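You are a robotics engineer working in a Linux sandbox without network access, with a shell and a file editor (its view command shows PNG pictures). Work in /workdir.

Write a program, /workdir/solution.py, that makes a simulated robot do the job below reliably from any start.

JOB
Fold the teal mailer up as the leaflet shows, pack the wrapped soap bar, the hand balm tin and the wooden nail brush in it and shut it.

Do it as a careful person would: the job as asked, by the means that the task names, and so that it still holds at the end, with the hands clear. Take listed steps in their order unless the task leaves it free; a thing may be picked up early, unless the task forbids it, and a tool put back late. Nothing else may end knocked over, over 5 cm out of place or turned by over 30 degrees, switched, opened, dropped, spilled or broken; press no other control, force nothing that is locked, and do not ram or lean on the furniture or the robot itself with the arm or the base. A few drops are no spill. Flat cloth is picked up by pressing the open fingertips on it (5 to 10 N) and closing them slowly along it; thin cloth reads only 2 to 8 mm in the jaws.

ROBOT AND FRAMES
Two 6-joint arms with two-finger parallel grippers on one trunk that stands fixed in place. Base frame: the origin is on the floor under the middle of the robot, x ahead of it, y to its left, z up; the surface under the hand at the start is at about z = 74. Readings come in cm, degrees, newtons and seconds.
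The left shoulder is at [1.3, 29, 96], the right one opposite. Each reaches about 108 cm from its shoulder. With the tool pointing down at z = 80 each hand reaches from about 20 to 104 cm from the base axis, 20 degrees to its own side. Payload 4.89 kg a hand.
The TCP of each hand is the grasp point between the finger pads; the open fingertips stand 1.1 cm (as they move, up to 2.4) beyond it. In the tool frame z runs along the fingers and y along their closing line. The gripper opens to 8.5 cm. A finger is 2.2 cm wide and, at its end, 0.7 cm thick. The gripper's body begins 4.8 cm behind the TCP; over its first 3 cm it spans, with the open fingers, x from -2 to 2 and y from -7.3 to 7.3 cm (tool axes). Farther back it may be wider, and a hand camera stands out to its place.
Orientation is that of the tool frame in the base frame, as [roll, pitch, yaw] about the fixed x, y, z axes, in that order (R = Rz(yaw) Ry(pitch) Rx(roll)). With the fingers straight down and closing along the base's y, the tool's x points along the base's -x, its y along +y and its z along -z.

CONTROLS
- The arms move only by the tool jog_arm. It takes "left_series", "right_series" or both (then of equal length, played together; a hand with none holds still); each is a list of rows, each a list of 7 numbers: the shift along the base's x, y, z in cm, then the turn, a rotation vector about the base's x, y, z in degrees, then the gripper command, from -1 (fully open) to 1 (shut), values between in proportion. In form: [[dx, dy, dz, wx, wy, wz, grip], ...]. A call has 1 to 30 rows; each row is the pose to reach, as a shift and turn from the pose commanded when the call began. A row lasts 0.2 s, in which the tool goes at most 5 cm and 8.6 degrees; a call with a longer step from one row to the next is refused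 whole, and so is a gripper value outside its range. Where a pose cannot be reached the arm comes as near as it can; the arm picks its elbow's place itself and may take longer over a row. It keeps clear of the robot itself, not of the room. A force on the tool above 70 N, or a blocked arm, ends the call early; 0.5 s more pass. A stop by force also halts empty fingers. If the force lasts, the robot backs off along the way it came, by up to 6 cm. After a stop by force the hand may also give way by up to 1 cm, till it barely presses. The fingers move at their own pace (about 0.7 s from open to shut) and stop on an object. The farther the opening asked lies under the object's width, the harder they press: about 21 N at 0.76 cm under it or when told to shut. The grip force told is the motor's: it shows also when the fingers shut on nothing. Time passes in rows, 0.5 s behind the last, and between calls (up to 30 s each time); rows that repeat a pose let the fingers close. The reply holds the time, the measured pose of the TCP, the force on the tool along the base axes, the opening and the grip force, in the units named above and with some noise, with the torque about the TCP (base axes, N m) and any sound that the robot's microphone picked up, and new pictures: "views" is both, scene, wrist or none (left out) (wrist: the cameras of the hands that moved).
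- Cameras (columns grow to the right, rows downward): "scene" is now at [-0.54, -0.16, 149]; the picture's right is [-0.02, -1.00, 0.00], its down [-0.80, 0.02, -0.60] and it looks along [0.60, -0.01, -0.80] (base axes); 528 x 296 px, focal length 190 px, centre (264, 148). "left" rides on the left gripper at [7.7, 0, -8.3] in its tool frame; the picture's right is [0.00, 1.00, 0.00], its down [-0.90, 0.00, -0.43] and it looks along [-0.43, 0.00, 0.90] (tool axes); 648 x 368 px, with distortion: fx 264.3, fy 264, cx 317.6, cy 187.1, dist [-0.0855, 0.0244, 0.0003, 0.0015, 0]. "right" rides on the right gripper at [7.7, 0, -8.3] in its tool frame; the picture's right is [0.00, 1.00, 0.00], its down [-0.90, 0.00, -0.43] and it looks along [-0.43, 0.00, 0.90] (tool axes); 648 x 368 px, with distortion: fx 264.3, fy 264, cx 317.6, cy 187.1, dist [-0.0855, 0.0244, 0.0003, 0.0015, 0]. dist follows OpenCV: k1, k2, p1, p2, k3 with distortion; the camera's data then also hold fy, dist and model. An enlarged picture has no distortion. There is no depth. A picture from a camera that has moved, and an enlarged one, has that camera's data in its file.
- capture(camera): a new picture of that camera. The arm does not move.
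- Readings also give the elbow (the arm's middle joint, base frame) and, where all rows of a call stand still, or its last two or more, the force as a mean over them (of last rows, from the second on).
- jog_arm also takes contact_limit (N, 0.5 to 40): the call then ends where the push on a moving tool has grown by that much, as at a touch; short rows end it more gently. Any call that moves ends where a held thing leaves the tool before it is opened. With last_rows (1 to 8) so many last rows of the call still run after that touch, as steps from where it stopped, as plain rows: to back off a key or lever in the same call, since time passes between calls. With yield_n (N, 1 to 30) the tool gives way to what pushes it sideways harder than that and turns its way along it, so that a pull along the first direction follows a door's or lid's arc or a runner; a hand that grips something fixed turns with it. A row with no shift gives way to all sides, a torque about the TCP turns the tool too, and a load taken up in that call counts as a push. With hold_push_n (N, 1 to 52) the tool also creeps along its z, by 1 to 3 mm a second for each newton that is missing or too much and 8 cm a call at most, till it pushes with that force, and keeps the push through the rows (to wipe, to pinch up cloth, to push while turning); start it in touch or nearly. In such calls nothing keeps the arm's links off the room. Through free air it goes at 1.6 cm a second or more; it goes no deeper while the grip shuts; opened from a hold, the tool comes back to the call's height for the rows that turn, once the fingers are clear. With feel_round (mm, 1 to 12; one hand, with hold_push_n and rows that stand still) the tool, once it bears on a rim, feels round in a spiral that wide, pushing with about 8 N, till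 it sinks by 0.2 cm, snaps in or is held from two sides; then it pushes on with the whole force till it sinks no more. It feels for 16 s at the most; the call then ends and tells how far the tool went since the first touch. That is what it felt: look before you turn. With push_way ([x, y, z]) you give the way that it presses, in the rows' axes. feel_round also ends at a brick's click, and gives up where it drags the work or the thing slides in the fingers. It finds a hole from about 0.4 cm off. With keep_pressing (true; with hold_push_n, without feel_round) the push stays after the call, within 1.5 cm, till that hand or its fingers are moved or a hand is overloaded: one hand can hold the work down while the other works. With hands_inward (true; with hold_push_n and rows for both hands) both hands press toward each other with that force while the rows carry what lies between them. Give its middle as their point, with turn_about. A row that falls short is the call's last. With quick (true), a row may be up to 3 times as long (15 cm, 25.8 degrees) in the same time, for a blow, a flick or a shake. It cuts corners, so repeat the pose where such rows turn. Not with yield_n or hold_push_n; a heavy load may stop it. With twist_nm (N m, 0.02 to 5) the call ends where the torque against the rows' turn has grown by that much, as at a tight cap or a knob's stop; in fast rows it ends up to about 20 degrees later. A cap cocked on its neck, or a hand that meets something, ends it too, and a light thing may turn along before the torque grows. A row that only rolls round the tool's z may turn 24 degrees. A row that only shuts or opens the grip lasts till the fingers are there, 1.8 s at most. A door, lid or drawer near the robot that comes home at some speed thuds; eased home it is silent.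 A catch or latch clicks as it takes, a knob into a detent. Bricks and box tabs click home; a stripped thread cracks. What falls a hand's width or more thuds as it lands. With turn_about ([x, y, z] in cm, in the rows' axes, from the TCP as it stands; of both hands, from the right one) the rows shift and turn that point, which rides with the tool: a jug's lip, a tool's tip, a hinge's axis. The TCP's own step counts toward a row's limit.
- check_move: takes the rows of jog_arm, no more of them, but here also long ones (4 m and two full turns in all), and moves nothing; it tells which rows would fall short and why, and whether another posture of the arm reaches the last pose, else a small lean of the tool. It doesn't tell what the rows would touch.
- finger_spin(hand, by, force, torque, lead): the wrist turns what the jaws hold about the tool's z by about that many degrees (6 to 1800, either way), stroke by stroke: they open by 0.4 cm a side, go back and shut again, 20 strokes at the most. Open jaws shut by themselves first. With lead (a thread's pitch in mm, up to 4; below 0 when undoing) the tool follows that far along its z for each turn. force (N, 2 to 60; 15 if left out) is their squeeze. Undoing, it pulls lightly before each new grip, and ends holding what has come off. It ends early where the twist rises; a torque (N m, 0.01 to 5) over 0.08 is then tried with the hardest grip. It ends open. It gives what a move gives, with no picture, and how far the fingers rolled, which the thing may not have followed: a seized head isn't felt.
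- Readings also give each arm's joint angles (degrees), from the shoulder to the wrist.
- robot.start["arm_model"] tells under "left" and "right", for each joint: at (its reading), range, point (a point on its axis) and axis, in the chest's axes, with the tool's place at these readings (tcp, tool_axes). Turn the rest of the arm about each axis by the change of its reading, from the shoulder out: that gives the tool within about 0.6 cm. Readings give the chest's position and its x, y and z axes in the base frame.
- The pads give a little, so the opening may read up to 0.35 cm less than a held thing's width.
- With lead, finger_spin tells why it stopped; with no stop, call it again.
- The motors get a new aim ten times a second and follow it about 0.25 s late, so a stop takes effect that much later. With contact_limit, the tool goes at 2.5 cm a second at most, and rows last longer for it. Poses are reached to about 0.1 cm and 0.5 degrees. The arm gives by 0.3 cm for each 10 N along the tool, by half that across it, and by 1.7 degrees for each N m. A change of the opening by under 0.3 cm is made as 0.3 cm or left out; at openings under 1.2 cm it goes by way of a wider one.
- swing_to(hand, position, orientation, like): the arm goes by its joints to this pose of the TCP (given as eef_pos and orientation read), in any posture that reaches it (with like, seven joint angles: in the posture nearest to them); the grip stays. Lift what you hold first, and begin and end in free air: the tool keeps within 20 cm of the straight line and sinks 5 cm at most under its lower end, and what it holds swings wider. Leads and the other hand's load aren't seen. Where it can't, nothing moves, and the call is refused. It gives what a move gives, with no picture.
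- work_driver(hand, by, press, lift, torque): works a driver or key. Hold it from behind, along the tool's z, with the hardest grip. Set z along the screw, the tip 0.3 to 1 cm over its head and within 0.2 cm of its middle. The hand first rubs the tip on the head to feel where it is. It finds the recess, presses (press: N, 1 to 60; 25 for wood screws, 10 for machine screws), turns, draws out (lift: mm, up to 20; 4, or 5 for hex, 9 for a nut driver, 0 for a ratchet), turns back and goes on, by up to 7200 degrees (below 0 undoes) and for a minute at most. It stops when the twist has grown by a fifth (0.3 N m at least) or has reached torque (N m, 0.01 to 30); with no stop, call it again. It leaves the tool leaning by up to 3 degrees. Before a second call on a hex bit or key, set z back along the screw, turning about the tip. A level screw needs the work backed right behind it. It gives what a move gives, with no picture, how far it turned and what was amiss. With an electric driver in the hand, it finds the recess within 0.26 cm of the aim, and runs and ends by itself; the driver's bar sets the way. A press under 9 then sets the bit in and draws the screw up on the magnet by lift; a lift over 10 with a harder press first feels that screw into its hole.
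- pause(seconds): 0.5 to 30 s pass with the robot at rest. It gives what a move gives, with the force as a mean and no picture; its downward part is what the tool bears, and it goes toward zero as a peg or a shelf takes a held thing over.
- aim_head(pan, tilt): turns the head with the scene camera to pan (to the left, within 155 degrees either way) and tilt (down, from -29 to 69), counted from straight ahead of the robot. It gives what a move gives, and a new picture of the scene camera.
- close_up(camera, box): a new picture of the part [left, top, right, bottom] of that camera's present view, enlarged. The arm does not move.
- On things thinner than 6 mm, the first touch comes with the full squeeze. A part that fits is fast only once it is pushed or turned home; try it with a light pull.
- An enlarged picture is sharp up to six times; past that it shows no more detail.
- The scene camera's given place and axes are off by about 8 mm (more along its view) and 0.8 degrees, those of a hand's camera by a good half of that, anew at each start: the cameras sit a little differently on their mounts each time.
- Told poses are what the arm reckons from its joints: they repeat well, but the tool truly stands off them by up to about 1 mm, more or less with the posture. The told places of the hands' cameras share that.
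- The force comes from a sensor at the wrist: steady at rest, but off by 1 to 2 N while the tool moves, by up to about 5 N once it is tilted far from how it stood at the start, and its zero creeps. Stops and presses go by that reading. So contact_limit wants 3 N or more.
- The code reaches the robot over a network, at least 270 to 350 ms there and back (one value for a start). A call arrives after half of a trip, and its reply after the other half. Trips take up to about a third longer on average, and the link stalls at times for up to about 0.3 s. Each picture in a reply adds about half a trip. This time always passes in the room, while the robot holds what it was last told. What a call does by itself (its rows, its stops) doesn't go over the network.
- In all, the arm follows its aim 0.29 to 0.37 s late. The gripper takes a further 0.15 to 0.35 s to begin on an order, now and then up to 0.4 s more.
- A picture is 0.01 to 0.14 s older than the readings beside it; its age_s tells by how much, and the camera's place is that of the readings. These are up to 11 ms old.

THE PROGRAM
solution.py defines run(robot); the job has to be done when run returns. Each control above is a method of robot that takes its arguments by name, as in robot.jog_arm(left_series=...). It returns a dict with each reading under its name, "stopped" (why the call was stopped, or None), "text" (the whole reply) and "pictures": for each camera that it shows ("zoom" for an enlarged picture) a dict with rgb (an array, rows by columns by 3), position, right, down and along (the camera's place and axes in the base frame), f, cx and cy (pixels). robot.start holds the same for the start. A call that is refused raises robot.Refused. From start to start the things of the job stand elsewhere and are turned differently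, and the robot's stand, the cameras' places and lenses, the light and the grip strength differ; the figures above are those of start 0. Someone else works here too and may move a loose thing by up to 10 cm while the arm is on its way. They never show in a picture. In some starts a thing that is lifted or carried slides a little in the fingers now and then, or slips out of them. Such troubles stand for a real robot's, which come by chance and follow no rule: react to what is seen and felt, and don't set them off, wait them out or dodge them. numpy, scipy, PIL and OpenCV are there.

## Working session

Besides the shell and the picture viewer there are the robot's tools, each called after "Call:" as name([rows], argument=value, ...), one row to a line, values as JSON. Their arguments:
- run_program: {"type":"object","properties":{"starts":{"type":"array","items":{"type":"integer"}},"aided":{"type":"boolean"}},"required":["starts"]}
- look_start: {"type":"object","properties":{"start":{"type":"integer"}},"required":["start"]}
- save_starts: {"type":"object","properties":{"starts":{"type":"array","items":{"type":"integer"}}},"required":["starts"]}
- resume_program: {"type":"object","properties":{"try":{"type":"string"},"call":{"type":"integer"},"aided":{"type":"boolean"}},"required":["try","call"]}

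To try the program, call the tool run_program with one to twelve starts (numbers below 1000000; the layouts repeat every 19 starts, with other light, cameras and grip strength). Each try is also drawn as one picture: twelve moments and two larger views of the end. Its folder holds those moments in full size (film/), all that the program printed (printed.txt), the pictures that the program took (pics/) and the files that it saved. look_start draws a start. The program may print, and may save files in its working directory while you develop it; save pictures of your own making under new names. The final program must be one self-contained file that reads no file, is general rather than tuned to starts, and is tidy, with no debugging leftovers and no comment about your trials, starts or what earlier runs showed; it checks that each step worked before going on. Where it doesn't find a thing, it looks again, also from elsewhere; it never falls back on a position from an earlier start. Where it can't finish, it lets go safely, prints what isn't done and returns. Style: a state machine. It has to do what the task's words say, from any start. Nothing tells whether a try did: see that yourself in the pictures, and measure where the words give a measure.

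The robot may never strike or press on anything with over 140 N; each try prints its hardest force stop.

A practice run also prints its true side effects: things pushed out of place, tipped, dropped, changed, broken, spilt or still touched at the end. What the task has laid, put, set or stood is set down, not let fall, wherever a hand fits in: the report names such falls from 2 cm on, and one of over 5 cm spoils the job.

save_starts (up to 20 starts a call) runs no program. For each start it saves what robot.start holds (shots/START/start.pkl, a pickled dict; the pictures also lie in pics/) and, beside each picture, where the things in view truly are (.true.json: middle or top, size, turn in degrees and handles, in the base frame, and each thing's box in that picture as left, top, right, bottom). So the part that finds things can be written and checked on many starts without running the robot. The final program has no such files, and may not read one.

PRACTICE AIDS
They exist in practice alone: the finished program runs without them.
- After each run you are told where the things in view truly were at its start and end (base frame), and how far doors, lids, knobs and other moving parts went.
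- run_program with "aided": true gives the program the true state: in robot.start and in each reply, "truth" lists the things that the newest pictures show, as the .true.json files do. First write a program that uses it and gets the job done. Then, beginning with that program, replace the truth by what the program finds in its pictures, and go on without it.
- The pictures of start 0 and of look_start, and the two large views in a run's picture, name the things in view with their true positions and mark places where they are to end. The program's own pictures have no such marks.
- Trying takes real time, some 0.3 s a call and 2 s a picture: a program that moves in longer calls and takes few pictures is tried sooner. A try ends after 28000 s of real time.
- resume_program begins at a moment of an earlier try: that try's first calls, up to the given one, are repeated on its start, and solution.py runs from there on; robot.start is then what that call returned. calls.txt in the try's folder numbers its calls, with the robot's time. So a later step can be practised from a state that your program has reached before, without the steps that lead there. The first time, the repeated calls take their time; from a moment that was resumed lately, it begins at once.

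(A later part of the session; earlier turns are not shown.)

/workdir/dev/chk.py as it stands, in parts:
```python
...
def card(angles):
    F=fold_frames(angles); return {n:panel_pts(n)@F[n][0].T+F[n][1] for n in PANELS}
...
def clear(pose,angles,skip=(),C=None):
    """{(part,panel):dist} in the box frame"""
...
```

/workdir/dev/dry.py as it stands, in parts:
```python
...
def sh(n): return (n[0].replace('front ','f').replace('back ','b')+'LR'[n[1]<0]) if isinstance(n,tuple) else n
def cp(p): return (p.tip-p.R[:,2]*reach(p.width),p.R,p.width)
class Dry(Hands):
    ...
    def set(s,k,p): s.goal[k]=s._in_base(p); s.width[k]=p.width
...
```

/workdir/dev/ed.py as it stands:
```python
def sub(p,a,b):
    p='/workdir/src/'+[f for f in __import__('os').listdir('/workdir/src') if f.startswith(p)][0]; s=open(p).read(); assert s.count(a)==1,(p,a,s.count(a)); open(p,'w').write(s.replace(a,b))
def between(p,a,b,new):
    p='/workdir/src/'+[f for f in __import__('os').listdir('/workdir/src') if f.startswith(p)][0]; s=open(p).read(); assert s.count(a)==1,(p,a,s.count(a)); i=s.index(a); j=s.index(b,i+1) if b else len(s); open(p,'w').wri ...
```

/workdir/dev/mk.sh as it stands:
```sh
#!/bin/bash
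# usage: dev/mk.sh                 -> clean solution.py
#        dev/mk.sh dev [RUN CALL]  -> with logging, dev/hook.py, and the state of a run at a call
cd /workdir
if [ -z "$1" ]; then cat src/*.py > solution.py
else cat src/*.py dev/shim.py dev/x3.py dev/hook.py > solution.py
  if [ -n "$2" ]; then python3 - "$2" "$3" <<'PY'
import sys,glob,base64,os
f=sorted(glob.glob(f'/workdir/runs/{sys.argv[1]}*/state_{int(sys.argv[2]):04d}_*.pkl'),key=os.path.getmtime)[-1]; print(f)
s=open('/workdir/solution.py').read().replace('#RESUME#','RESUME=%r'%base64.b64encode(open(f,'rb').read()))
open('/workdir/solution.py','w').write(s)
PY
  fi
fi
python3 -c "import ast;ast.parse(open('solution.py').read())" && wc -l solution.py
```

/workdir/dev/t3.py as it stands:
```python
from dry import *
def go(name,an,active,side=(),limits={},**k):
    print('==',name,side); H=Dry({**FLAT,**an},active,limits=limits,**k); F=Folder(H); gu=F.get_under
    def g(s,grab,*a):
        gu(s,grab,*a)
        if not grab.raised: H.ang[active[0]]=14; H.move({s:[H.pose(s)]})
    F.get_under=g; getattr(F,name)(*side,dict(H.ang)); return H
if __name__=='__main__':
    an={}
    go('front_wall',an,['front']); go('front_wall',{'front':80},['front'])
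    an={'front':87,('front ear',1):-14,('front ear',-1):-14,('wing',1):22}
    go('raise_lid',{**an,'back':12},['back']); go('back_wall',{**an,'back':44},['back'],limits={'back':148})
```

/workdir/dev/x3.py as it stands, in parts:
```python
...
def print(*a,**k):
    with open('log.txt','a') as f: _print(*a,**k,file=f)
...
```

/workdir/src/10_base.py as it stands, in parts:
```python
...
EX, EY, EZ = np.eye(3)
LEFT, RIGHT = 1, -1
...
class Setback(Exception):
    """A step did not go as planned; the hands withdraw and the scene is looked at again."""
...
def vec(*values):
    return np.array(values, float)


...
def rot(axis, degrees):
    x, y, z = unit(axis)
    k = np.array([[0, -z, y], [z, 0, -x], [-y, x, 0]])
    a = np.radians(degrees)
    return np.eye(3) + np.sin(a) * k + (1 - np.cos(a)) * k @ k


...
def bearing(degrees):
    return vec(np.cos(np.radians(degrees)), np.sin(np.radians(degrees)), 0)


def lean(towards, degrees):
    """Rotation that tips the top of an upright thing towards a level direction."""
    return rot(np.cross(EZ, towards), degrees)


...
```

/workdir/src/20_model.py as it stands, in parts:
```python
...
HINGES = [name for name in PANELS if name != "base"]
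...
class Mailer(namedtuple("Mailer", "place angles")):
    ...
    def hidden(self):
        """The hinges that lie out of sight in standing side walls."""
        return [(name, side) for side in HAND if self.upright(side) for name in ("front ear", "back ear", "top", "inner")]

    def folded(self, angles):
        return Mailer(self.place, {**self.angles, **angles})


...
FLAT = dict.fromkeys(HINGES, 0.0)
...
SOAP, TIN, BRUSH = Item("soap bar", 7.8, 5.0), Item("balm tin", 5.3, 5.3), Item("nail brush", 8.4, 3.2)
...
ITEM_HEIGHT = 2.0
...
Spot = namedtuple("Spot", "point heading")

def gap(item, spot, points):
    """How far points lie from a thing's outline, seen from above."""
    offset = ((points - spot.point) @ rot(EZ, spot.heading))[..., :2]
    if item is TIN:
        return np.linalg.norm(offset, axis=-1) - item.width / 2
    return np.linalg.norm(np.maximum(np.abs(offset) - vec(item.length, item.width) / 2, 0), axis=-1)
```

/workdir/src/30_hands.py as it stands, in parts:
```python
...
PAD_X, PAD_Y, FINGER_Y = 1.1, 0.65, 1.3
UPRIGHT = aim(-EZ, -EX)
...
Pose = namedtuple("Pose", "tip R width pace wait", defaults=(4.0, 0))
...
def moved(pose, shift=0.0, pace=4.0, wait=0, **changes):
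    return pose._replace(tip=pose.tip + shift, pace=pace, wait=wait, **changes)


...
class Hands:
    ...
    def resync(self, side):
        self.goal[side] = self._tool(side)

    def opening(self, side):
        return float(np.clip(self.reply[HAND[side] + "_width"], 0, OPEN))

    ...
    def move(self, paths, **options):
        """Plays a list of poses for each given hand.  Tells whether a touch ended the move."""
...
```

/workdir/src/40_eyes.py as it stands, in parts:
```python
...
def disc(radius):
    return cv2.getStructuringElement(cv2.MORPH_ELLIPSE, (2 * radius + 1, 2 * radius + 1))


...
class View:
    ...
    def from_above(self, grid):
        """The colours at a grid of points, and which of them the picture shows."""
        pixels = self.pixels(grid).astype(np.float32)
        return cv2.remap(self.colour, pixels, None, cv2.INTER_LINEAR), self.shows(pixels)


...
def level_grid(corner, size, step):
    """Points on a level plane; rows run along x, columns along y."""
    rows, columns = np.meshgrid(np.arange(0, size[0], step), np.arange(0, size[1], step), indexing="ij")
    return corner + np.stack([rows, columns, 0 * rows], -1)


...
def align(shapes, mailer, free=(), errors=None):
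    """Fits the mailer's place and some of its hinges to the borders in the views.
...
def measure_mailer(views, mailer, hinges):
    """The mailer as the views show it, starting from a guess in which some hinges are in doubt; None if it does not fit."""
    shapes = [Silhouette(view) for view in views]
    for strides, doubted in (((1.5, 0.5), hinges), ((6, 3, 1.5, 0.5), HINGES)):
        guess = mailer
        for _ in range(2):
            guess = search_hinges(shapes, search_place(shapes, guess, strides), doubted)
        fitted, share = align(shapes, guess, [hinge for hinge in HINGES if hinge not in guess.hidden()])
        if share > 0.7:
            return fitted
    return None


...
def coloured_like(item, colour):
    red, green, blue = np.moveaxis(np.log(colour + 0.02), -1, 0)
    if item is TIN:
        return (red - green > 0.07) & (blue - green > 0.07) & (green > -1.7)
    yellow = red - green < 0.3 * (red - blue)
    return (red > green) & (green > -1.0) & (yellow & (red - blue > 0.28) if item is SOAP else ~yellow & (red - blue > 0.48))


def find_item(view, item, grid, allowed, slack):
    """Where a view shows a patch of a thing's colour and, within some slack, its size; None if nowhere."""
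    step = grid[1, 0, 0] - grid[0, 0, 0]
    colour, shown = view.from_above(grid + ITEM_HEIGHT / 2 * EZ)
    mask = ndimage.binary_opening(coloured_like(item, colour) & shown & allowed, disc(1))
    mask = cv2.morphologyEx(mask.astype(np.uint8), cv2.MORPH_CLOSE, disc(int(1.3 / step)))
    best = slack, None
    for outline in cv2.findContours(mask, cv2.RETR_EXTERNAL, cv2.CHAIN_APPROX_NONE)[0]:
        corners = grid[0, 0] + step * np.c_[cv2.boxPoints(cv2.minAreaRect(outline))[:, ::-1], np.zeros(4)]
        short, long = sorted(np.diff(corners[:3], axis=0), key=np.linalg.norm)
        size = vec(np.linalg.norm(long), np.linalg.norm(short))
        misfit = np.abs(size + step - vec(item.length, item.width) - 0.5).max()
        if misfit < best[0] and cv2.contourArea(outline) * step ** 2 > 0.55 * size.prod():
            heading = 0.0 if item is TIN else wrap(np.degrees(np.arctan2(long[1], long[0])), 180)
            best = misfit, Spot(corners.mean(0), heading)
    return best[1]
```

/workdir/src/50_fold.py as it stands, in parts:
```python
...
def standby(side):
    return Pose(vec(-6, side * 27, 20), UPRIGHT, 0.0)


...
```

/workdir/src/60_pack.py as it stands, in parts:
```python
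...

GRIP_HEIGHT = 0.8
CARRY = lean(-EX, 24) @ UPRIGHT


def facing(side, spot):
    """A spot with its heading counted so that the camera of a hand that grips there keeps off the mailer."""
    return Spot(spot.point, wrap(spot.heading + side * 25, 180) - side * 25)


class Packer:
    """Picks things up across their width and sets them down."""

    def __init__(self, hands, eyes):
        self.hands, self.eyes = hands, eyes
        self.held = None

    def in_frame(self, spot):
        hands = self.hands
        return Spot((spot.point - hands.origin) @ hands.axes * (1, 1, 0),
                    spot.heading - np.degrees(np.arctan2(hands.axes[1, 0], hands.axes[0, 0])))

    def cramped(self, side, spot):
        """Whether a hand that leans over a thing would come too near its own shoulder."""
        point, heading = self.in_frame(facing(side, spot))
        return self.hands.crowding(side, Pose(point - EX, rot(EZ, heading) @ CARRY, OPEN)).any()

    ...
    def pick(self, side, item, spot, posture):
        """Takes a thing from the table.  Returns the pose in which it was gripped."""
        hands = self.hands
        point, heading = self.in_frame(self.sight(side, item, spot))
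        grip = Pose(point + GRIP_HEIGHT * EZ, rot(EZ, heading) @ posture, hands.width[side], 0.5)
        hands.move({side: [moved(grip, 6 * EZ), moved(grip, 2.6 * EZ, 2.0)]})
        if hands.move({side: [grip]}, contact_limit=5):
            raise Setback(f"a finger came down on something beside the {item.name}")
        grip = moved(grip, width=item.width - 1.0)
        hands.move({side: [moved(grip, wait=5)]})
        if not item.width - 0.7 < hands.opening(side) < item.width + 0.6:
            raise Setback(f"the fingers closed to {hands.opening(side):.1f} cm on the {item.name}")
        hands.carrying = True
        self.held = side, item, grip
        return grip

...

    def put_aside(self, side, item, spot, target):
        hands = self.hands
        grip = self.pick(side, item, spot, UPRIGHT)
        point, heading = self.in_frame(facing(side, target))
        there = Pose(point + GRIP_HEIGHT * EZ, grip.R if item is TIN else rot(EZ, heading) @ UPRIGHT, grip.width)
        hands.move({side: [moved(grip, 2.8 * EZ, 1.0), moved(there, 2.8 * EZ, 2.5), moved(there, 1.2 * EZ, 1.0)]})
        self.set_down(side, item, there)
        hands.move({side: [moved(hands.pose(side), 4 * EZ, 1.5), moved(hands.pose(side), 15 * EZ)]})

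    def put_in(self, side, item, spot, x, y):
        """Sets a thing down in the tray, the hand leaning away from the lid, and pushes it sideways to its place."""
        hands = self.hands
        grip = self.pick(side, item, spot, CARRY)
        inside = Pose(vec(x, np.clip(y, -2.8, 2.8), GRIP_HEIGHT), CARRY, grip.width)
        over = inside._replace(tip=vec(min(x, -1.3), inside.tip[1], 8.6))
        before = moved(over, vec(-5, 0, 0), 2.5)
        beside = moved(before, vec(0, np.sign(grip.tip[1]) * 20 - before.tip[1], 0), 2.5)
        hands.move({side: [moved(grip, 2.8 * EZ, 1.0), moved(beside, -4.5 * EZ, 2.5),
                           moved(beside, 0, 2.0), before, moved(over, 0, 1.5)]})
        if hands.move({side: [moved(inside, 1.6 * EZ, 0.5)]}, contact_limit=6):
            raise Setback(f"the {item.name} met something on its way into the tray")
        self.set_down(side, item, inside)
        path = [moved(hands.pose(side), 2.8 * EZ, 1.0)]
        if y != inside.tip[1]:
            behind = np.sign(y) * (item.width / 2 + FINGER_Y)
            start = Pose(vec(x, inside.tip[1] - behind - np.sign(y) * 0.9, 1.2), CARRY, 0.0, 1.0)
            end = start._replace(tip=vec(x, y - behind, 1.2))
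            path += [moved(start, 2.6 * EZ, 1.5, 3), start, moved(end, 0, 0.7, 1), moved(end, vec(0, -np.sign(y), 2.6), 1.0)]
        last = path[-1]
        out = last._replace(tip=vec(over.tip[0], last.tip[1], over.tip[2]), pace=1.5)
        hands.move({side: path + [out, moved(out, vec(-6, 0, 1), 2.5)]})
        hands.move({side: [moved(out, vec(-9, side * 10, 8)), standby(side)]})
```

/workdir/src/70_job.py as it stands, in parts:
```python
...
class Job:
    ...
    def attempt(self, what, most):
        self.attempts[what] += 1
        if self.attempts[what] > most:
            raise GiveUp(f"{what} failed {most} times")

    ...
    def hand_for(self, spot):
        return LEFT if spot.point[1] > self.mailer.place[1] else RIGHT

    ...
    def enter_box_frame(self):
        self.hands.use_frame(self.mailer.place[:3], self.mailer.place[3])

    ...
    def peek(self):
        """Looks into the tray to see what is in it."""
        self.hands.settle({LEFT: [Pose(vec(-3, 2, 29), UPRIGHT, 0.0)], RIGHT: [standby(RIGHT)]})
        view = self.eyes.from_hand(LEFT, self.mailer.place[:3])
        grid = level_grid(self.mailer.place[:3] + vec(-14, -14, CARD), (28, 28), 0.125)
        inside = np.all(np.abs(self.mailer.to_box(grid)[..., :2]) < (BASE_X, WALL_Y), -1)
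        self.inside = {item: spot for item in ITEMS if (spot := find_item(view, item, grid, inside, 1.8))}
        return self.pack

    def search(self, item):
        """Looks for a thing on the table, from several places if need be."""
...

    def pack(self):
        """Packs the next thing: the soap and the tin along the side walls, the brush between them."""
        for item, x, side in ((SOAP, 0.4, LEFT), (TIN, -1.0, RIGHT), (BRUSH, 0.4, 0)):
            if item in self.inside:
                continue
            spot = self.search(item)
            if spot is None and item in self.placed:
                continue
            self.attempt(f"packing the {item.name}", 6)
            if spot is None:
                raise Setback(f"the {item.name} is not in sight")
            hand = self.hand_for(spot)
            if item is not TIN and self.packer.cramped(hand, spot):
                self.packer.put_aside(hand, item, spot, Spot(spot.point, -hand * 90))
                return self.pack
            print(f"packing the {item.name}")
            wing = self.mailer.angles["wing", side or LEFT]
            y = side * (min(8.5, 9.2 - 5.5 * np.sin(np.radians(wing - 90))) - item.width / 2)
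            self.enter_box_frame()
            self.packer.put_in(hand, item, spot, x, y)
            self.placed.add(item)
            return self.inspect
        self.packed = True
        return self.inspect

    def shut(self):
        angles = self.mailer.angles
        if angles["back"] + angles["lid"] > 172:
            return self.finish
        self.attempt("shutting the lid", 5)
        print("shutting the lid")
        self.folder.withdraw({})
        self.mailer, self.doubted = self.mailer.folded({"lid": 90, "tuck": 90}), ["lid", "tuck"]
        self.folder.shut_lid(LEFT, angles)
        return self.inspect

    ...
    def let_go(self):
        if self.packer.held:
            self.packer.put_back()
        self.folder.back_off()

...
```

View /workdir/dev/m.png

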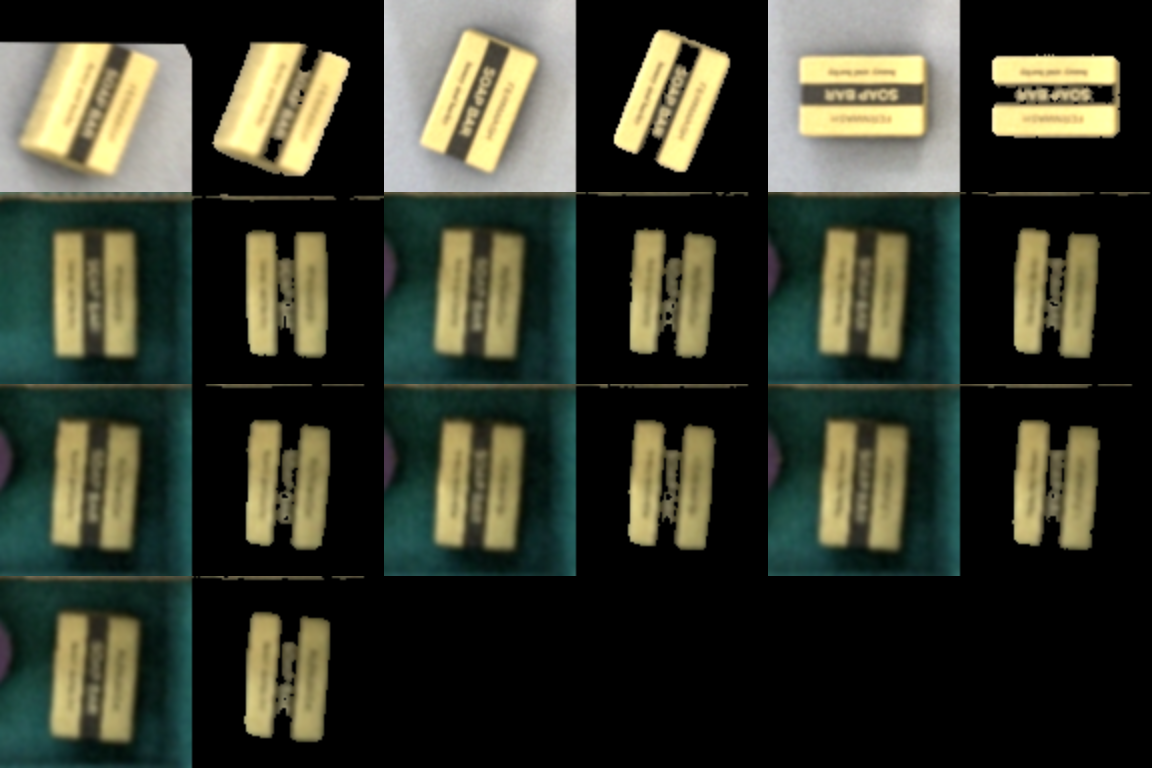

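```bash
cd /workdir && rm -f dev/log.txt log.txt && echo "print=_print" >> dev/ld.py && python3 - <<'E'
import sys; sys.path.insert(0,'dev')
from ed import *
sub('40','''    colour, shown = view.from_above(grid + ITEM_HEIGHT / 2 * EZ)
    mask = ndimage.binary_opening(coloured_like(item, colour) & shown & allowed, disc(1))''','''    colour, shown = view.from_above(grid + 0.8 * ITEM_HEIGHT * EZ)
    mask = ndimage.binary_opening(coloured_like(item, colour) & shown & allowed, disc(int(0.3 / step)))''')
sub('40','''align(shapes, guess, [hinge for hinge in HINGES if hinge not in guess.hidden()])''','''align(shapes, guess, [hinge for hinge in HINGES if hinge not in guess.hidden()
                                              and hinge in (*doubted, "front", "back", "lid")])''')
sub('20','''def gap(item, spot, points):''','''def breadth(item, heading):
    """How far a thing reaches across an axis that its length makes an angle with."""
    return item.width if item is TIN else np.abs(bearing(heading)[:2]) @ (item.width, item.length)


def gap(item, spot, points):''')
between('60','GRIP_HEIGHT = 0.8','def facing','''GRIP_HEIGHT = 0.8
CARRY = lean(-EX, 24) @ UPRIGHT
HAND_ROOM = 2.8     # how far from the tray's middle an open hand fits between the side walls
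WING_ROOM = 8.2     # how far from the middle things may lie without being met by the wings of the lid


def best_place(item, wanted, others):
    """The place in the tray near a wanted one where a thing and the fingers that hold it keep clear of the others."""
    body = level_grid(-vec(item.length, item.width, 0) / 2, (item.length + 0.1, item.width + 0.1), item.width / 12)
    fingers = level_grid(-vec(1.9, item.width / 2 + 1.6, 0), (3.1, item.width + 3.3), 0.1)[::5]
    outline = np.vstack([body[gap(item, Spot(0 * EZ, 0), body) < 0.01], *fingers])

    def merit(place):
        gaps = [gap(other, spot, outline + place) for other, spot in others.items()]
        return (min([0.9, *map(np.min, gaps)]) - sum(np.mean(values <= 0) for values in gaps)
                - 0.05 * np.linalg.norm(place - wanted))

    return max((vec(x, y, 0) for x in np.arange(-0.6, 5.8 - item.length / 2, 0.3)
                for y in np.linspace(-HAND_ROOM, HAND_ROOM, 29)), key=merit)


''')
between('60','''        grip = moved(grip, width=item.width - 1.0)''','''    def put_aside''','''        for width in (item.width, ITEM_HEIGHT):
            grip = moved(grip, width=width - 1.0)
            hands.move({side: [moved(grip, wait=5)]})
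            if hands.opening(side) > width - 0.5:
                break
        if not width - 0.5 < hands.opening(side) < item.width + 0.6:
            raise Setback(f"the fingers closed to {hands.opening(side):.1f} cm on the {item.name}")
        hands.carrying = True
        self.held = Held(side, item, grip, hands.opening(side))
        return grip

    def holds(self):
        return self.held is not None and self.hands.opening(self.held.side) > self.held.width - 0.5

    def set_down(self, pose):
        """Lowers the held thing from just above a pose till it touches, and lets go of it."""
        hands = self.hands
        side, item, _, width = self.held
        if not self.holds():
            raise Setback(f"the {item.name} has slipped out of the fingers")
        if not hands.move({side: [moved(pose, -0.5 * EZ, 0.25)]}, contact_limit=3):
            raise Setback(f"the {item.name} did not touch down")
        hands.carrying, self.held = False, None
        hands.move({side: [moved(hands.pose(side), 0.1 * EZ, wait=4, width=width + 0.6)]})

    def put_back(self):
        """After a setback, returns a thing that is still in the fingers to where it was taken from."""
        hands = self.hands
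        try:
            if self.holds():
                side, _, grip, _ = self.held
                hands.resync(side)
                up = moved(hands.pose(side), pace=1.5)
                up = up._replace(tip=vec(min(up.tip[0], -1.3), up.tip[1], 9.0) if abs(up.tip[1]) < 16 else up.tip + EZ)
                hands.move({side: [up, moved(up, vec(-5, 0, 0), 2.0), grip._replace(tip=vec(*grip.tip[:2], up.tip[2]), pace=2.5),
                                   moved(grip, 2.5 * EZ, 1.0)]})
                self.set_down(grip)
        finally:
            hands.carrying, self.held = False, None

''')
sub('60','self.set_down(side, item, there)','self.set_down(there)')
sub('60','''class Packer:''','''Held = namedtuple("Held", "side item grip width")


class Packer:''')
between('60','    def put_in(self',None,'''    def put_in(self, side, item, spot, place):
        """Sets a thing down at a place in the tray, the hand leaning away from the lid."""
        hands = self.hands
        grip = self.pick(side, item, spot, CARRY)
        inside = Pose(place + GRIP_HEIGHT * EZ, CARRY, grip.width)
        over = inside._replace(tip=vec(-1.3, place[1], 8.6))
        before = moved(over, vec(-5, 0, 0), 2.5)
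        beside = moved(before, vec(0, np.sign(grip.tip[1]) * 20 - place[1], 0), 2.5)
        hands.move({side: [moved(grip, 2.8 * EZ, 1.0), moved(beside, -4.5 * EZ, 2.5), moved(beside, 0, 2.0)]})
        if hands.move({side: [before, over, moved(inside, vec(-0.3, 0, 3.0), 0.5), moved(inside, 1.6 * EZ, 0.5)]}, contact_limit=6):
            raise Setback(f"the {item.name} met something on its way into the tray")
        self.set_down(inside)
        self.leave_tray(side)

    def leave_tray(self, side):
        pose = self.hands.pose(side)
        up = moved(pose, vec(-0.3, 0, 2.2), 1.0)
        out = pose._replace(tip=vec(min(pose.tip[0] - 1, -1.3), pose.tip[1], 8.6), pace=1.5)
        self.hands.move({side: [up, out, moved(out, vec(-6, 0, 1), 2.5), moved(out, vec(-9, side * 10, 8)), standby(side)]})

    def nudge(self, side, item, spot, way):
        """Pushes a thing in the tray some way along Y with the back of the shut fingers."""
        hands = self.hands
        (x, y, _), heading = self.in_frame(spot)
        towards = np.sign(way)
        touch = Pose(vec(np.clip(x + 0.4, -0.8, 3.4), y - towards * (breadth(item, heading) / 2 + FINGER_Y), 1.2), CARRY, 0.0)
        start = moved(touch, -0.8 * towards * EY, 0.5)
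        over = start._replace(tip=vec(-1.3, start.tip[1], 8.6), pace=2.0)
        hands.move({side: [moved(over, vec(-7, 0, 8)), moved(over, vec(-5, 0, 0.5), 2.5), over, moved(start, vec(-0.3, 0, 2.6), 1.0)]})
        if hands.move({side: [start]}, contact_limit=4):
            raise Setback(f"there is no room for the fingers beside the {item.name}")
        hands.move({side: [moved(touch, way * EY, 0.4, 1)]}, contact_limit=6)
        hands.move({side: [moved(hands.pose(side), -0.8 * towards * EY, 0.8)]})
        self.leave_tray(side)
''')
between('70','    def pack(self):','    def shut(self)','''    def pack(self):
        """Packs the tin and the soap and pushes them to either side, then sets the brush between them."""
        inside = {item: self.packer.in_frame(spot) for item, spot in self.inside.items()}
        tin_side = RIGHT if TIN not in inside or inside[TIN].point[1] < 0 else LEFT
        for item, x, side in ((TIN, 3.0, tin_side), (SOAP, -0.6, -tin_side), (BRUSH, -0.6, 0)):
            if item in inside:
                point, heading = inside[item]
                way = side * (WING_ROOM - breadth(item, heading) / 2) - point[1]
                if side * way > 0.5 and BRUSH not in inside and self.attempts["pushing", item] < 3:
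                    self.attempts["pushing", item] += 1
                    print(f"pushing the {item.name} to the side")
                    self.packer.nudge(LEFT, item, self.inside[item], way)
                    return self.peek
                continue
            spot = self.search(item)
            if spot is None and item in self.placed:
                continue
            self.attempt(f"packing the {item.name}", 6)
            if spot is None:
                raise Setback(f"the {item.name} is not in sight")
            hand = self.hand_for(spot)
            if item is not TIN and self.packer.cramped(hand, spot):
                self.packer.put_aside(hand, item, spot, Spot(spot.point, -hand * 90))
                return self.peek
            print(f"packing the {item.name}")
            self.enter_box_frame()
            self.packer.put_in(hand, item, spot, best_place(item, vec(x, side * HAND_ROOM, 0), inside))
            self.placed.add(item)
            return self.inspect
        self.packed = True
        return self.inspect

''')
sub('70','''        """Looks into the tray to see what is in it."""
''','''        """Looks into the tray to see what is in it."""
        self.enter_box_frame()
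''')
sub('70','''        if self.packer.held:
            self.packer.put_back()
''','''        self.packer.put_back()
''')
E
cat dev/t12.py | head -50
```

```text
from t3 import *
for e in (-18,-40):
    an={'front':89,'back':89,('front ear',1):e,('front ear',-1):e,('back ear',1):e,('back ear',-1):e,('wing',1):22}
    act=[('front ear',1),('back ear',1)]
    go('ears',an,act,(1,),limits={a:175 for a in act})
an={'front':82,'back':82,('wing',1):22,('outer',1):50,('outer',-1):50,**{(e,k):89 for e in('front ear','back ear') for k in(1,-1)}}
go('square_walls',an,[],(-1,))
```

```bash
cd /workdir && python3 - <<'E'
import sys; sys.path.insert(0,'dev')
from ed import *
sub('70','''                    self.packer.nudge(LEFT''','''                    self.enter_box_frame()
                    self.packer.nudge(LEFT''')
E
cd dev && cat > t15.py <<'E'
from dry import *
import time
an={**FLAT,'front':90,'back':89,'lid':1,'tuck':70,**{(e,k):90 for e in('front ear','back ear','outer','top','inner') for k in(1,-1)},('wing',1):101,('wing',-1):101}
def P(start=None):
    H=Dry(an,[],start=start); K=Packer(H,None); mv=H.move
    def move(paths,**o):
        mv(paths,**o); return o.get('contact_limit')==3
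    H.move=move
    def pick(side,item,spot,posture):
        g=Pose(spot.point+GRIP_HEIGHT*EZ,rot(EZ,spot.heading)@posture,item.width-1); H.set(side,g._replace(width=item.width)); K.held=Held(side,item,g,item.width-1); return g._replace(width=item.width)
    K.pick=pick; return H,K
t=time.time()
p=best_place(TIN,vec(3,-2.8,0),{}); print(p)
H,K=P(); K.put_in(-1,TIN,Spot(vec(10,-31,0),70),p)
H,K=P({1:Pose(vec(-3,2,29),UPRIGHT,0.0)}); K.nudge(1,TIN,Spot(p,0),-2.75)
ins={TIN:Spot(vec(3,-5.5,0),0)}
p=best_place(SOAP,vec(-.6,2.8,0),ins); print(p)
H,K=P(); K.put_in(1,SOAP,Spot(vec(-10,33,0),-90),p)
H,K=P({1:Pose(vec(-3,2,29),UPRIGHT,0.0)}); K.nudge(1,SOAP,Spot(p,0),2.9)
ins[SOAP]=Spot(vec(-.6,5.7,0),0)
t=time.time(); p=best_place(BRUSH,vec(-.6,0,0),ins); print(p,time.time()-t)
H,K=P(); K.put_in(-1,BRUSH,Spot(vec(-10,-33,0),90),p)
E
python3 t15.py 2>&1 | cut -c1-200
```

```text
[ 3.  -2.8  0. ]
m1 f28 R  |  
m2 f67 R R.xbox/tuck=0.7 R.coupler/wingR=0.9 R.coupler/topR=1.4 R.coupler/innerR=1.4 R.pad/front=1.4 |  
m3 f76 R R.cam/front=0.0 R.coupler/topR=0.9 R.coupler/innerR=0.9 R.coupler/wingR=1.3 |  
m4 f77 R R.cam/front=0.2 R.coupler/topR=1.0 R.coupler/innerR=1.0 |  
m5 f124 R R.cam/front=0.9 R.xbox/tuck=1.0 R.coupler/topR=1.2 R.coupler/innerR=1.2 R.coupler/wingR=1.4 |  
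m1 f35 L L.xbox/tuck=0.5 L.coupler/wingL=0.8 |  
m2 f41 L L.coupler/wingL=0.8 L.cam/front=1.0 |  
m3 f50 L L.cam/front=1.0 |  
m4 f51 L L.cam/front=1.0 |  
m5 f100 L L.xbox/tuck=0.7 |  
[-0.6  2.8  0. ]
m1 f22 L  |  
m2 f58 L L.pad/front=1.4 L.pad/outerL=1.4 L.pad/topL=1.4 |  
m3 f67 L L.palm/front=0.8 L.coupler/topL=1.0 L.coupler/innerL=1.0 L.coupler/fearL=1.4 |  
m4 f68 L L.palm/front=0.8 L.coupler/topL=1.1 L.coupler/innerL=1.1 |  
m5 f114 L L.palm/front=1.1 L.coupler/topL=1.3 L.coupler/innerL=1.3 |  
m1 f34 L  |  
m2 f40 L  |  
m3 f50 L  |  
m4 f51 L  |  
m5 f97 L  |  
[-0.6 -0.4  0. ] 0.026827573776245117
m1 f22 R  |  
m2 f60 R R.pad/front=1.4 R.pad/outerR=1.4 R.pad/topR=1.4 |  
m3 f69 R R.palm/front=0.8 |  
m4 f70 R R.palm/front=0.8 |  
m5 f118 R R.palm/front=1.1 |  
```

```bash
cd /workdir/dev && cat > t16.py <<'E'
from dry import *
an={**FLAT,'front':90,'back':89,'lid':2,'tuck':70,**{(e,k):90 for e in('front ear','back ear','outer','top','inner') for k in(1,-1)},('wing',1):101,('wing',-1):101}
C=card(an)
def cl(p):
    d={k:v for k,v in clear(cp(p),an,C=C).items() if k[1] not in('table','base')}; k=min(d,key=d.get); return f'{d[k]:.1f} {k[0]}/{sh(k[1])}'
for ln in (16,20,24):
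  for x in (1.5,2,2.5,3):
    R=lean(-EX,ln)@UPRIGHT
    print(ln,x,' | '.join(cl(Pose(vec(x+dx,-2.8,z),R,5.9)) for dx,z in((0,1.0),(-.6,3.2),(-1.8,5.5),(-1.3-x,8.6),(-2.0-x,8.6))))
E
python3 t16.py; grep -n "cam\b\|'cam'\|xbox" chk.py | head -5
```

```text
16 1.5 0.9 coupler/innerR | 1.5 coupler/topR | 1.0 xbox/tuck | -0.4 xbox/tuck | 0.3 xbox/tuck
16 2 0.9 coupler/topR | 1.0 base/tuck | 0.8 xbox/tuck | -0.4 xbox/tuck | 0.3 xbox/tuck
16 2.5 0.6 base/tuck | 0.5 base/tuck | 0.7 xbox/tuck | -0.4 xbox/tuck | 0.3 xbox/tuck
16 3 0.1 base/tuck | 0.1 base/tuck | 0.5 xbox/tuck | -0.4 xbox/tuck | 0.3 xbox/tuck
20 1.5 0.9 coupler/topR | 1.4 coupler/topR | 1.2 xbox/tuck | 0.4 xbox/tuck | 1.1 xbox/tuck
20 2 0.9 coupler/innerR | 1.4 coupler/topR | 1.0 xbox/tuck | 0.4 xbox/tuck | 1.1 xbox/tuck
20 2.5 0.9 coupler/innerR | 1.2 coupler/wingR | 0.9 xbox/tuck | 0.4 xbox/tuck | 1.1 xbox/tuck
20 3 0.9 coupler/topR | 0.7 coupler/wingR | 0.7 xbox/tuck | 0.4 xbox/tuck | 1.1 xbox/tuck
24 1.5 0.9 coupler/topR | 1.3 coupler/topR | 1.7 xbox/tuck | 1.2 xbox/tuck | 1.8 xbox/tuck
24 2 0.9 coupler/topR | 1.3 coupler/topR | 1.4 xbox/tuck | 1.2 xbox/tuck | 1.8 xbox/tuck
24 2.5 0.8 cam/front | 1.3 coupler/innerR | 1.2 xbox/tuck | 1.2 xbox/tuck | 1.8 xbox/tuck
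24 3 0.5 cam/front | 1.3 coupler/innerR | 1.0 xbox/tuck | 1.2 xbox/tuck | 1.8 xbox/tuck
26:    bx('base',(-3.5,3.5),(-3.5,3.5),(-20,-10.2)); bx('xbox',(-6,-3.5),(-1.8,1.8),(-11.5,-7.6))
27:    bx('cam',(6.3,9.8),(-2.4,2.4),(-12.3,-7.8)); bx('mount',(3,8),(-1.5,1.5),(-13.5,-11))
85:            for fc in((0,1,3,2),(4,5,7,6),(0,1,5,4),(2,3,7,6),(0,2,6,4),(1,3,7,5)): poly(W[list(fc)],(60,60,230) if n=='pad' else (60,200,230) if n=='cam' else [(160,140,140),(140,140,170)][i%2])
```

```bash
cd /workdir && python3 - <<'E'
import sys; sys.path.insert(0,'dev')
from ed import *
sub('60','fingers = level_grid(-vec(1.9, item.width / 2 + 1.6, 0), (3.1, item.width + 3.3), 0.1)[::5]','fingers = level_grid(-vec(1.5, item.width / 2 + 1.6, 0), (2.3, item.width + 3.3), 0.1)[::2]')
sub('60','np.arange(-0.6, 5.8 - item.length / 2, 0.3)','np.arange(-0.6, min(2.3, 5.8 - item.length / 2), 0.2)')
sub('60','np.clip(x + 0.4, -0.8, 3.4)','np.clip(x + 0.3, -0.8, 2.6)')
sub('60','over = inside._replace(tip=vec(-1.3, place[1], 8.6))','over = inside._replace(tip=vec(-1.5, place[1], 8.6))')
sub('60','''        out = pose._replace(tip=vec(min(pose.tip[0] - 1, -1.3), pose.tip[1], 8.6), pace=1.5)''','''        out = pose._replace(tip=vec(-1.8, pose.tip[1], 8.6), pace=1.5)''')
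sub('60','over = start._replace(tip=vec(-1.3, start.tip[1], 8.6), pace=2.0)','over = start._replace(tip=vec(-1.8, start.tip[1], 8.6), pace=2.0)')
sub('70','(TIN, 3.0, tin_side)','(TIN, 2.2, tin_side)')
E
cd dev; sed -i 's/vec(3,-2.8,0)/vec(2.2,-2.8,0)/; s/vec(3,-5.5,0)/vec(2.2,-5.5,0)/' t15.py; python3 t15.py | cut -c1-120 | grep -v "| *$"; cd ..; cat > dev/hook.py <<'E'
def hook(job,D,state):
    job.mailer=job.mailer.folded({('wing',1):101,('wing',-1):102,'lid':1}); return state
def until(job,D,state): return job.attempts["getting over setbacks"]>3
E
dev/mk.sh dev 063_start12 283
```

```text
[ 2.2 -2.8  0. ]
[-0.6  2.8  0. ]
[-0.6 -0.2  0. ] 0.047058820724487305
/workdir/runs/063_start12/state_0283_peek.pkl
1880 solution.py
```

Call:
resume_program(try="063_start12", call=111, aided=true)

```text
start 12: the program ran to its end; ended at 1072 s after 262 calls; force stops 1, the hardest at 70 N; side effects: none; picture: runs/064_start12/film.png
truly, at the start (base frame, cm): teal mailer middle [53.2, 3.0, 74.1], turned -87.0 degrees; wrapped soap bar middle [43.5, 34.6, 75.0], turned -22.0 degrees; teal mailer inside top [53.6, 3.0, 74.3], turned -87.0 degrees; hand balm tin middle [64.5, -27.9, 74.9], turned 95.0 degrees; wooden nail brush middle [45.6, -28.2, 75.0], turned -145.0 degrees; teal mailer left inner wall middle [52.1, 24.2, 74.1], turned to 0.0 degrees (shut 90.0, open 0.0); teal mailer left wall top middle [52.2, 20.7, 74.1], turned to 0.0 degrees (shut 90.0, open 0.0); teal mailer left back ear middle [62.2, 17.0, 74.1], turned to 0.0 degrees (shut 90.0, open 0.0); teal mailer left outer wall middle [52.4, 17.1, 74.1], turned to 0.0 degrees (shut 90.0, open 0.0); teal mailer left lid wing middle [72.3, 16.2, 74.1], turned to 0.0 degrees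 (shut 90.0, open 0.0); teal mailer left front ear middle [42.7, 16.0, 74.1], turned to -0.0 degrees (shut 90.0, open 0.0); teal mailer right inner wall middle [54.3, -18.2, 74.1], turned to 0.0 degrees (shut 90.0, open 0.0); leaflet middle [87.0, -32.5, 87.3], turned -94.0 degrees; teal mailer right wall top middle [54.1, -14.7, 74.1], turned to 0.0 degrees (shut 90.0, open 0.0); teal mailer back wall middle [63.1, 3.5, 74.1], turned to -0.0 degrees (shut 90.0, open 0.0); teal mailer right outer wall middle [53.9, -11.1, 74.1], turned to 0.0 degrees (shut 90.0, open 0.0)
truly, at the end (base frame, cm): teal mailer middle [54.2, 2.9, 74.1], turned -90.0 degrees; wrapped soap bar middle [53.3, 5.9, 75.3], turned 0.0 degrees; teal mailer inside top [54.6, 2.9, 74.3], turned -90.0 degrees; hand balm tin middle [58.1, -1.9, 75.2], turned 27.0 degrees; wooden nail brush middle [43.0, -31.8, 75.0], turned -146.0 degrees; teal mailer left lid wing middle [58.5, 12.2, 87.3], turned to 97.9 degrees (shut 90.0, open 0.0); teal mailer right lid wing middle [58.5, -6.4, 87.3], turned to 101.3 degrees (shut 90.0, open 0.0); teal mailer right wall top middle [54.2, -7.6, 80.6], turned to 93.6 degrees (shut 90.0, open 0.0); teal mailer left wall top middle [54.2, 13.4, 80.6], turned to 93.0 degrees (shut 90.0, open 0.0); teal mailer right outer wall middle [54.2, -8.0, 77.4], turned to 89.6 degrees (shut 90.0, open 0.0); teal mailer left outer wall middle [54.2, 13.7, 77.4], turned to 89.6 degrees (shut 90.0, open 0.0); teal mailer right inner wall middle [54.2, -7.3, 77.4], turned to 85.7 degrees (shut 90.0, open 0.0); teal mailer left inner wall middle [54.2, 13.0, 77.4], turned to 86.3 degrees (shut 90.0, open 0.0); teal mailer left back ear middle [57.9, 13.4, 77.3], turned to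 89.6 degrees (shut 90.0, open 0.0); teal mailer tuck flap middle [58.2, 2.9, 94.7], turned to 67.0 degrees (shut 90.0, open 0.0); teal mailer lid middle [60.9, 2.9, 87.1], turned to 0.9 degrees (shut 90.0, open 0.0)
truly, parts that move: teal mailer left inner wall turns from 90 (shut) to 0 (open) degrees: 0 at the start, 0 to 109.2 on the way, 86.3 at the end; teal mailer left wall top turns from 90 (shut) to 0 (open) degrees: 0 at the start, 0 to 99.3 on the way, 93 at the end; teal mailer left back ear turns from 90 (shut) to 0 (open) degrees: 0 at the start, -28 to 155.6 on the way, 89.6 at the end; teal mailer left outer wall turns from 90 (shut) to 0 (open) degrees: 0 at the start, 0 to 92 on the way, 89.6 at the end; teal mailer left lid wing turns from 90 (shut) to 0 (open) degrees: 0 at the start, -17.7 to 172 on the way, 97.9 at the end; teal mailer left front ear turns from 90 (shut) to 0 (open) degrees: -0 at the start, -40.9 to 153.1 on the way, 89.6 at the end; teal mailer right inner wall turns from 90 (shut) to 0 (open) degrees: 0 at the start, 0 to 109.3 on the way, 85.7 at the end; teal mailer right wall top turns from 90 (shut) to 0 (open) degrees: 0 at the start, -0.4 to 99.2 on the way, 93.6 at the end
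```

```bash
cd /workdir; ls runs | tail -3; cat runs/064_start12/log.txt | sed 's/ \+/ /g' | cut -c1-200 | head -70; head -3 runs/064_start12/calls.txt; wc -l runs/064_start12/calls.txt runs/063_start12/calls.txt; head -3 runs/063_start12/calls.txt; sed -n 280,286p runs/063_start12/calls.txt
```

```text
062_start12
063_start12
064_start12
[283 t=306] peek
 item soap bar None true [41.5, 37.7, 75.0] -22.0
 item balm tin None true [64.5, -27.9, 74.9] 95.0
 item nail brush None true [43.0, -31.8, 75.0] -146.0
[285 t=311] pack
packing the balm tin
 item balm tin [ 64.69 -27.44] 0 true [64.5, -27.9, 74.9] 95.0
 see 3.6s [53.75 2.95 73.95 0.47] d=[ 0.15 0.05 -0. -0.53] front=84 back=80 tuck=4(-0) fearL=88 bearL=93(90) wingL=26(23) topL=-40(0!) innerL=40(0!) fearR=-20 bearR=-11 topR=-32(-0!) innerR=29(0!) 
[301 t=356] folding: left wing's straightening
setback at 304: the holding hand presses with 25 N at 1.7 cm
[304 t=373] recover
 see 0.6s [53.76 2.98 73.95 0.42] d=[ 0.16 0.08 -0. -0.58] front=84 back=80 tuck=4(-0) fearL=88 bearL=93(90) wingL=26(23) topL=-40(0!) innerL=40(0!) fearR=-20 bearR=-11 topR=-32(-0!) innerR=29(0!) 
[311 t=391] folding: left wing's straightening
setback at 314: the holding hand presses with 24 N at 1.5 cm
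[314 t=404] recover
 see 0.6s [53.79 3. 73.95 0.42] d=[ 0.09 -0. -0. -0.58] front=85 back=80 tuck=4(-0) fearL=88 bearL=93(90) wingL=26(23) topL=-40(0!) innerL=40(0!) fearR=-20 bearR=-11 topR=-32(-0!) innerR=29(0!) 
[321 t=422] folding: left wing's straightening
 # 323 STOP stopped in row 19 (right hand): the force on the tool passed
setback at 323: a move ended early: stopped in row 19 (right hand): the force on the tool passed its limit at 70 N (the readings are from after the stop); the commanded pose is now the measured one
[323 t=433] recover
 see 0.5s [53.8 3.01 73.95 0.43] d=[ 0.1 0.01 -0. -0.57] front=84 back=80 tuck=4(-0) fearL=88 bearL=93(90) wingL=26(23) topL=-40(0!) innerL=40(0!) fearR=-20 bearR=-11 topR=-32(-0!) innerR=29(0!) 
[330 t=449] folding: left wing's straightening
 see 0.5s [53.82 3. 73.95 0.42] d=[ 0.12 -0. -0. -0.58] front=84 back=80 tuck=4(-0) fearL=88 bearL=93(90) topL=-40(0!) innerL=40(0!) fearR=-20 bearR=-11 topR=-32(-0!) innerR=29(0!) 
[343 t=486] folding: right ears
 see 0.7s [53.83 3. 73.95 0.36] d=[ 0.13 0. -0. 0.36] front=84 back=78 tuck=4(-0) fearL=88 bearL=93(90) topL=-40(0!) innerL=40(0!) fearR=92(90) bearR=95(92) topR=-32(-0!) innerR=29(0!) 
[358 t=535] folding: left outer wall
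 see 0.4s [53.86 2.96 73.95 0.45] d=[ 0.06 0.06 -0. 0.45] front=84 back=77 tuck=4(-0) fearL=88 bearL=93(90) outerL=53(50) topL=-40(1!) innerL=40(1!) fearR=92(90) bearR=95(92) topR=-32(-0!) innerR=29(0
[374 t=584] folding: right outer wall
 see 0.5s [53.88 3. 73.95 0.3 ] d=[ 0.08 0.1 -0. 0.3 ] front=84 back=77(79) tuck=4(-0) fearL=88 bearL=93(90) outerL=53(50) topL=-40(1!) innerL=40(1!) fearR=92(90) bearR=95(92) outerR=55(50) topR=-32(1
[390 t=632] folding: squaring
 # 395 STOP stopped in row 3 (right hand): the held thing left the tool;
 see 0.7s [53.92 2.99 73.95 0.57] d=[ 0.02 -0.01 -0. -0.43] front=89 back=85(87) tuck=4(-0) fearL=88 bearL=93(90) outerL=53(50) topL=-40(1!) innerL=40(1!) fearR=92(90) bearR=95(91) outerR=55(50) topR=
[401 t=659] folding: left inner wall
 # 407 STOP stopped in row 8 (left hand): the held thing left the tool; 
 # 408 STOP stopped in row 13 (left hand): the held thing left the tool;
 see 0.5s [53.95 3. 73.95 0.54] d=[ 0.05 0. -0. -0.46] front=89 back=85(87) tuck=4(-0) fearL=90 bearL=90 outerL=89 topL=90(78!) innerL=90(101!) fearR=92(90) bearR=95(91) outerR=55(50) topR=-32(1!) inn
[418 t=708] folding: left tabs
 # 421 heard: click, click
 see 0.5s [53.95 3.01 73.95 0.53] d=[ 0.05 0.01 -0. -0.47] front=89 back=86(88) tuck=4(-0) fearL=90 bearL=90 outerL=89 topL=90(93) innerL=90(86) fearR=92(90) bearR=95(91) outerR=55(50) topR=-32(1!) in
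[427 t=730] folding: right inner wall
 see 0.5s [54.04 3.03 73.95 0.51] d=[ 0.14 0.03 -0. 0.51] front=88 back=86(88) tuck=4(-0) fearL=90 bearL=90 outerL=89 topL=90(93) innerL=90(86) fearR=90 bearR=90 outerR=89 topR=90(79!) innerR=90(100!)
[442 t=775] folding: right tabs
 # 445 heard: click, click
 see 0.6s [54.04 3.02 73.95 0.51] d=[ 0.14 0.02 -0. 0.51] front=90 back=87(89) tuck=4(-0) fearL=90 bearL=90 outerL=89 topL=90(93) innerL=90(86) fearR=90 bearR=90 outerR=89 topR=90(94) innerR=90(85) 
[451 t=796] folding: left wing
 see 0.5s [54.04 3.03 73.95 0.43] d=[ 0.14 0.03 -0. 0.43] front=90 back=89 tuck=4(-0) fearL=90 bearL=90 wingL=103 outerL=89 topL=90(93) innerL=90(86) fearR=90 bearR=90 outerR=89 topR=90(94) innerR=90(
[463 t=833] folding: right wing
 see 0.5s [54.05 3.04 73.95 0.45] d=[ 0.15 0.04 -0. 0.45] front=91 back=89 tuck=4(-0) fearL=90 bearL=90 wingL=103(98) outerL=89 topL=90(93) innerL=90(86) fearR=90 bearR=90 wingR=106(101) outerR=89 top
[475 t=869] folding: tuck flap's kink
 see 0.5s [54.12 3.1 73.95 0.14] d=[ 0.12 0. -0. 0.14] front=90 back=89 tuck=41(38) fearL=90 bearL=90 wingL=103(98) outerL=89 topL=90(93) innerL=90(86) fearR=90 bearR=90 wingR=106(101) outerR=89 topR=
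[488 t=909] folding: tuck flap
 see 0.5s [54.14 3.17 73.95 -0.12] d=[ 0.14 0.07 -0. -0.12] front=90 back=88 lid=4(1) tuck=69(67) fearL=90 bearL=90 wingL=103(98) outerL=89 topL=90(93) innerL=90(86) fearR=90 bearR=90 wingR=106(101) o
[500 t=947] peek
 item soap bar None true [41.5, 37.7, 75.0] -22.0
 item balm tin [58.08 1.29] 0 true [57.8, 1.4, 75.2] 25.0
 item nail brush None true [43.0, -31.8, 75.0] -146.0
[502 t=953] pack
pushing the balm tin to the side
[507 t=971] peek
 item soap bar None true [41.5, 37.7, 75.0] -22.0
 item balm tin [58.23 -2.07] 0 true [58.1, -1.9, 75.2] 27.0
 item nail brush None true [43.0, -31.8, 75.0] -146.0
[509 t=973] pack
 item soap bar [41.83 37.61] -22 true [41.5, 37.7, 75.0] -22.0
[520 t=998] peek
 item soap bar None true [41.6, 37.4, 75.0] -90.0
 item balm tin [58.27 -2.09] 0 true [58.1, -1.9, 75.2] 27.0
 item nail brush None true [43.0, -31.8, 75.0] -146.0
[522 t=1002] pack
packing the soap bar
1 2.3 s jog_arm
2 3.7 s aim_head
3 4.3 s close_up
  373 runs/064_start12/calls.txt
  473 runs/063_start12/calls.txt
  846 total
1 2.3 s jog_arm
2 3.7 s aim_head
3 4.3 s close_up
280 803.6 s jog_arm
281 804.0 s capture
282 804.6 s capture
283 805.1 s close_up
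284 810.8 s jog_arm
285 811.1 s capture
286 814.7 s jog_arm
```

```bash
cd /workdir; cat runs/064_start12/log.txt | sed 's/ \+/ /g' | cut -c1-200 | tail -n +70; tail -22 runs/064_start12/moves.txt | cut -c1-170
```

```text
packing the soap bar
 item soap bar [41.62 37.19] -90 true [41.6, 37.4, 75.0] -90.0
 see 0.3s [54.3 2.92 73.95 -0.13] d=[ 0.1 0.02 -0. -0.13] front=91 back=88(89) lid=4(1) tuck=69(67) fearL=90 bearL=90 wingL=103(98) outerL=89 topL=90(93) innerL=90(86) fearR=90 bearR=90 wingR=106(101)
[538 t=1048] peek
 item soap bar [53.73 5.86] 0 true [53.3, 5.9, 75.3] 0.0
 item balm tin [58.3 -2.02] 0 true [58.1, -1.9, 75.2] 27.0
 item nail brush None true [43.0, -31.8, 75.0] -146.0
[540 t=1054] pack
pushing the balm tin to the side
setback at 542: there is no room for the fingers beside the balm tin
[542 t=1061] recover
517 jog_arm t=991  | L*(41.5 37.0 78.2) F(0 0 -0) w4.99 | R (42.0 -31.0 107.4) F(0 -0 -1) w0.00  
518 jog_arm t=994 contact_limit | L*(41.6 37.0 77.0) F(-0 0 0) w4.99 | R (42.0 -31.0 107.4) F(-0 -0 -0) w0.00  hand): the force on the too 
519 jog_arm t=996  | L*(41.5 37.0 76.8) F(-1 0 1) w5.60 | R (42.0 -31.0 107.4) F(-0 -0 -0) w0.00  
520 jog_arm t=998  | L*(41.5 37.0 91.8) F(-1 0 0) w5.60 | R (42.0 -31.0 107.4) F(0 -0 -1) w0.00  
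521 jog_arm t=1002  | L*(51.1 5.1 105.3) F(-1 0 0) w0.00 | R*(48.0 -23.8 96.4) F(-0 -1 0) w0.00  
523 jog_arm t=1006  | L*(42.0 37.1 107.4) F(-1 0 0) w0.00 | R*(42.1 -31.0 107.4) F(-0 -1 -1) w0.00  
525 jog_arm t=1010  | L*(41.7 36.9 90.2) F(-1 -0 2) w8.24 | R (42.1 -31.0 107.4) F(-0 -0 -1) w0.00  
527 jog_arm t=1013  | L*(41.6 37.7 78.4) F(-0 1 0) w8.24 | R (42.1 -31.0 107.4) F(-1 -0 -1) w0.00  
528 jog_arm t=1015 contact_limit | L*(41.6 37.6 75.8) F(-0 0 0) w8.24 | R (42.1 -31.0 107.4) F(-0 -0 -2) w0.00  
529 jog_arm t=1018  | L*(41.6 38.1 76.8) F(-1 0 1) w4.99 | R (42.1 -31.0 107.4) F(-1 -0 -1) w0.00  
530 jog_arm t=1022  | L*(46.8 23.2 84.5) F(-1 -0 1) w4.99 | R (42.1 -31.0 107.4) F(-0 -1 -1) w0.00  
531 jog_arm t=1035 contact_limit | L*(52.6 5.9 78.4) F(-1 -1 2) w4.99 | R (42.1 -31.0 107.4) F(-1 0 -1) w0.00  
532 jog_arm t=1037 contact_limit | L*(52.7 5.9 77.2) F(-1 -1 4) w4.99 | R (42.1 -31.0 107.4) F(-1 -0 -1) w0.00  hand): the force on the too 
533 jog_arm t=1039  | L*(52.7 5.9 77.0) F(-2 -1 3) w5.60 | R (42.1 -31.0 107.4) F(-0 -0 -1) w0.00  
534 jog_arm t=1044  | L*(48.1 30.2 96.4) F(-0 -0 0) w0.00 | R (42.1 -31.0 107.4) F(0 -1 -1) w0.00  
535 jog_arm t=1048  | L*(54.1 22.5 109.3) F(-1 0 -0) w0.00 | R*(54.0 -16.0 109.3) F(-1 -2 -1) w0.00  
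539 jog_arm t=1054  | L*(51.3 4.9 105.4) F(-1 0 0) w0.00 | R*(48.3 -24.1 96.4) F(-0 0 1) w0.00  
541 jog_arm t=1059  | L*(55.6 2.8 80.0) F(-2 -1 2) w0.00 | R (48.3 -24.1 96.4) F(-0 -0 1) w0.00  
542 jog_arm t=1061 contact_limit | L*(55.8 2.8 78.2) F(-2 -1 4) w0.00 | R (48.3 -24.1 96.4) F(-1 -0 1) w0.00  hand): the force on the too 
543 jog_arm t=1065  | L*(52.1 2.8 88.5) F(-1 -0 2) w0.00 | R (48.3 -24.1 96.4) F(-0 -0 1) w0.00  
544 jog_arm t=1069  | L (52.1 2.8 88.5) F(-1 -1 2) w0.00 | R*(48.2 -24.2 107.4) F(-0 -0 -1) w0.00  
545 jog_arm t=1072  | L*(48.4 29.9 96.4) F(-0 -0 0) w0.00 | R*(48.2 -24.0 96.3) F(-0 0 0) w0.00  
```

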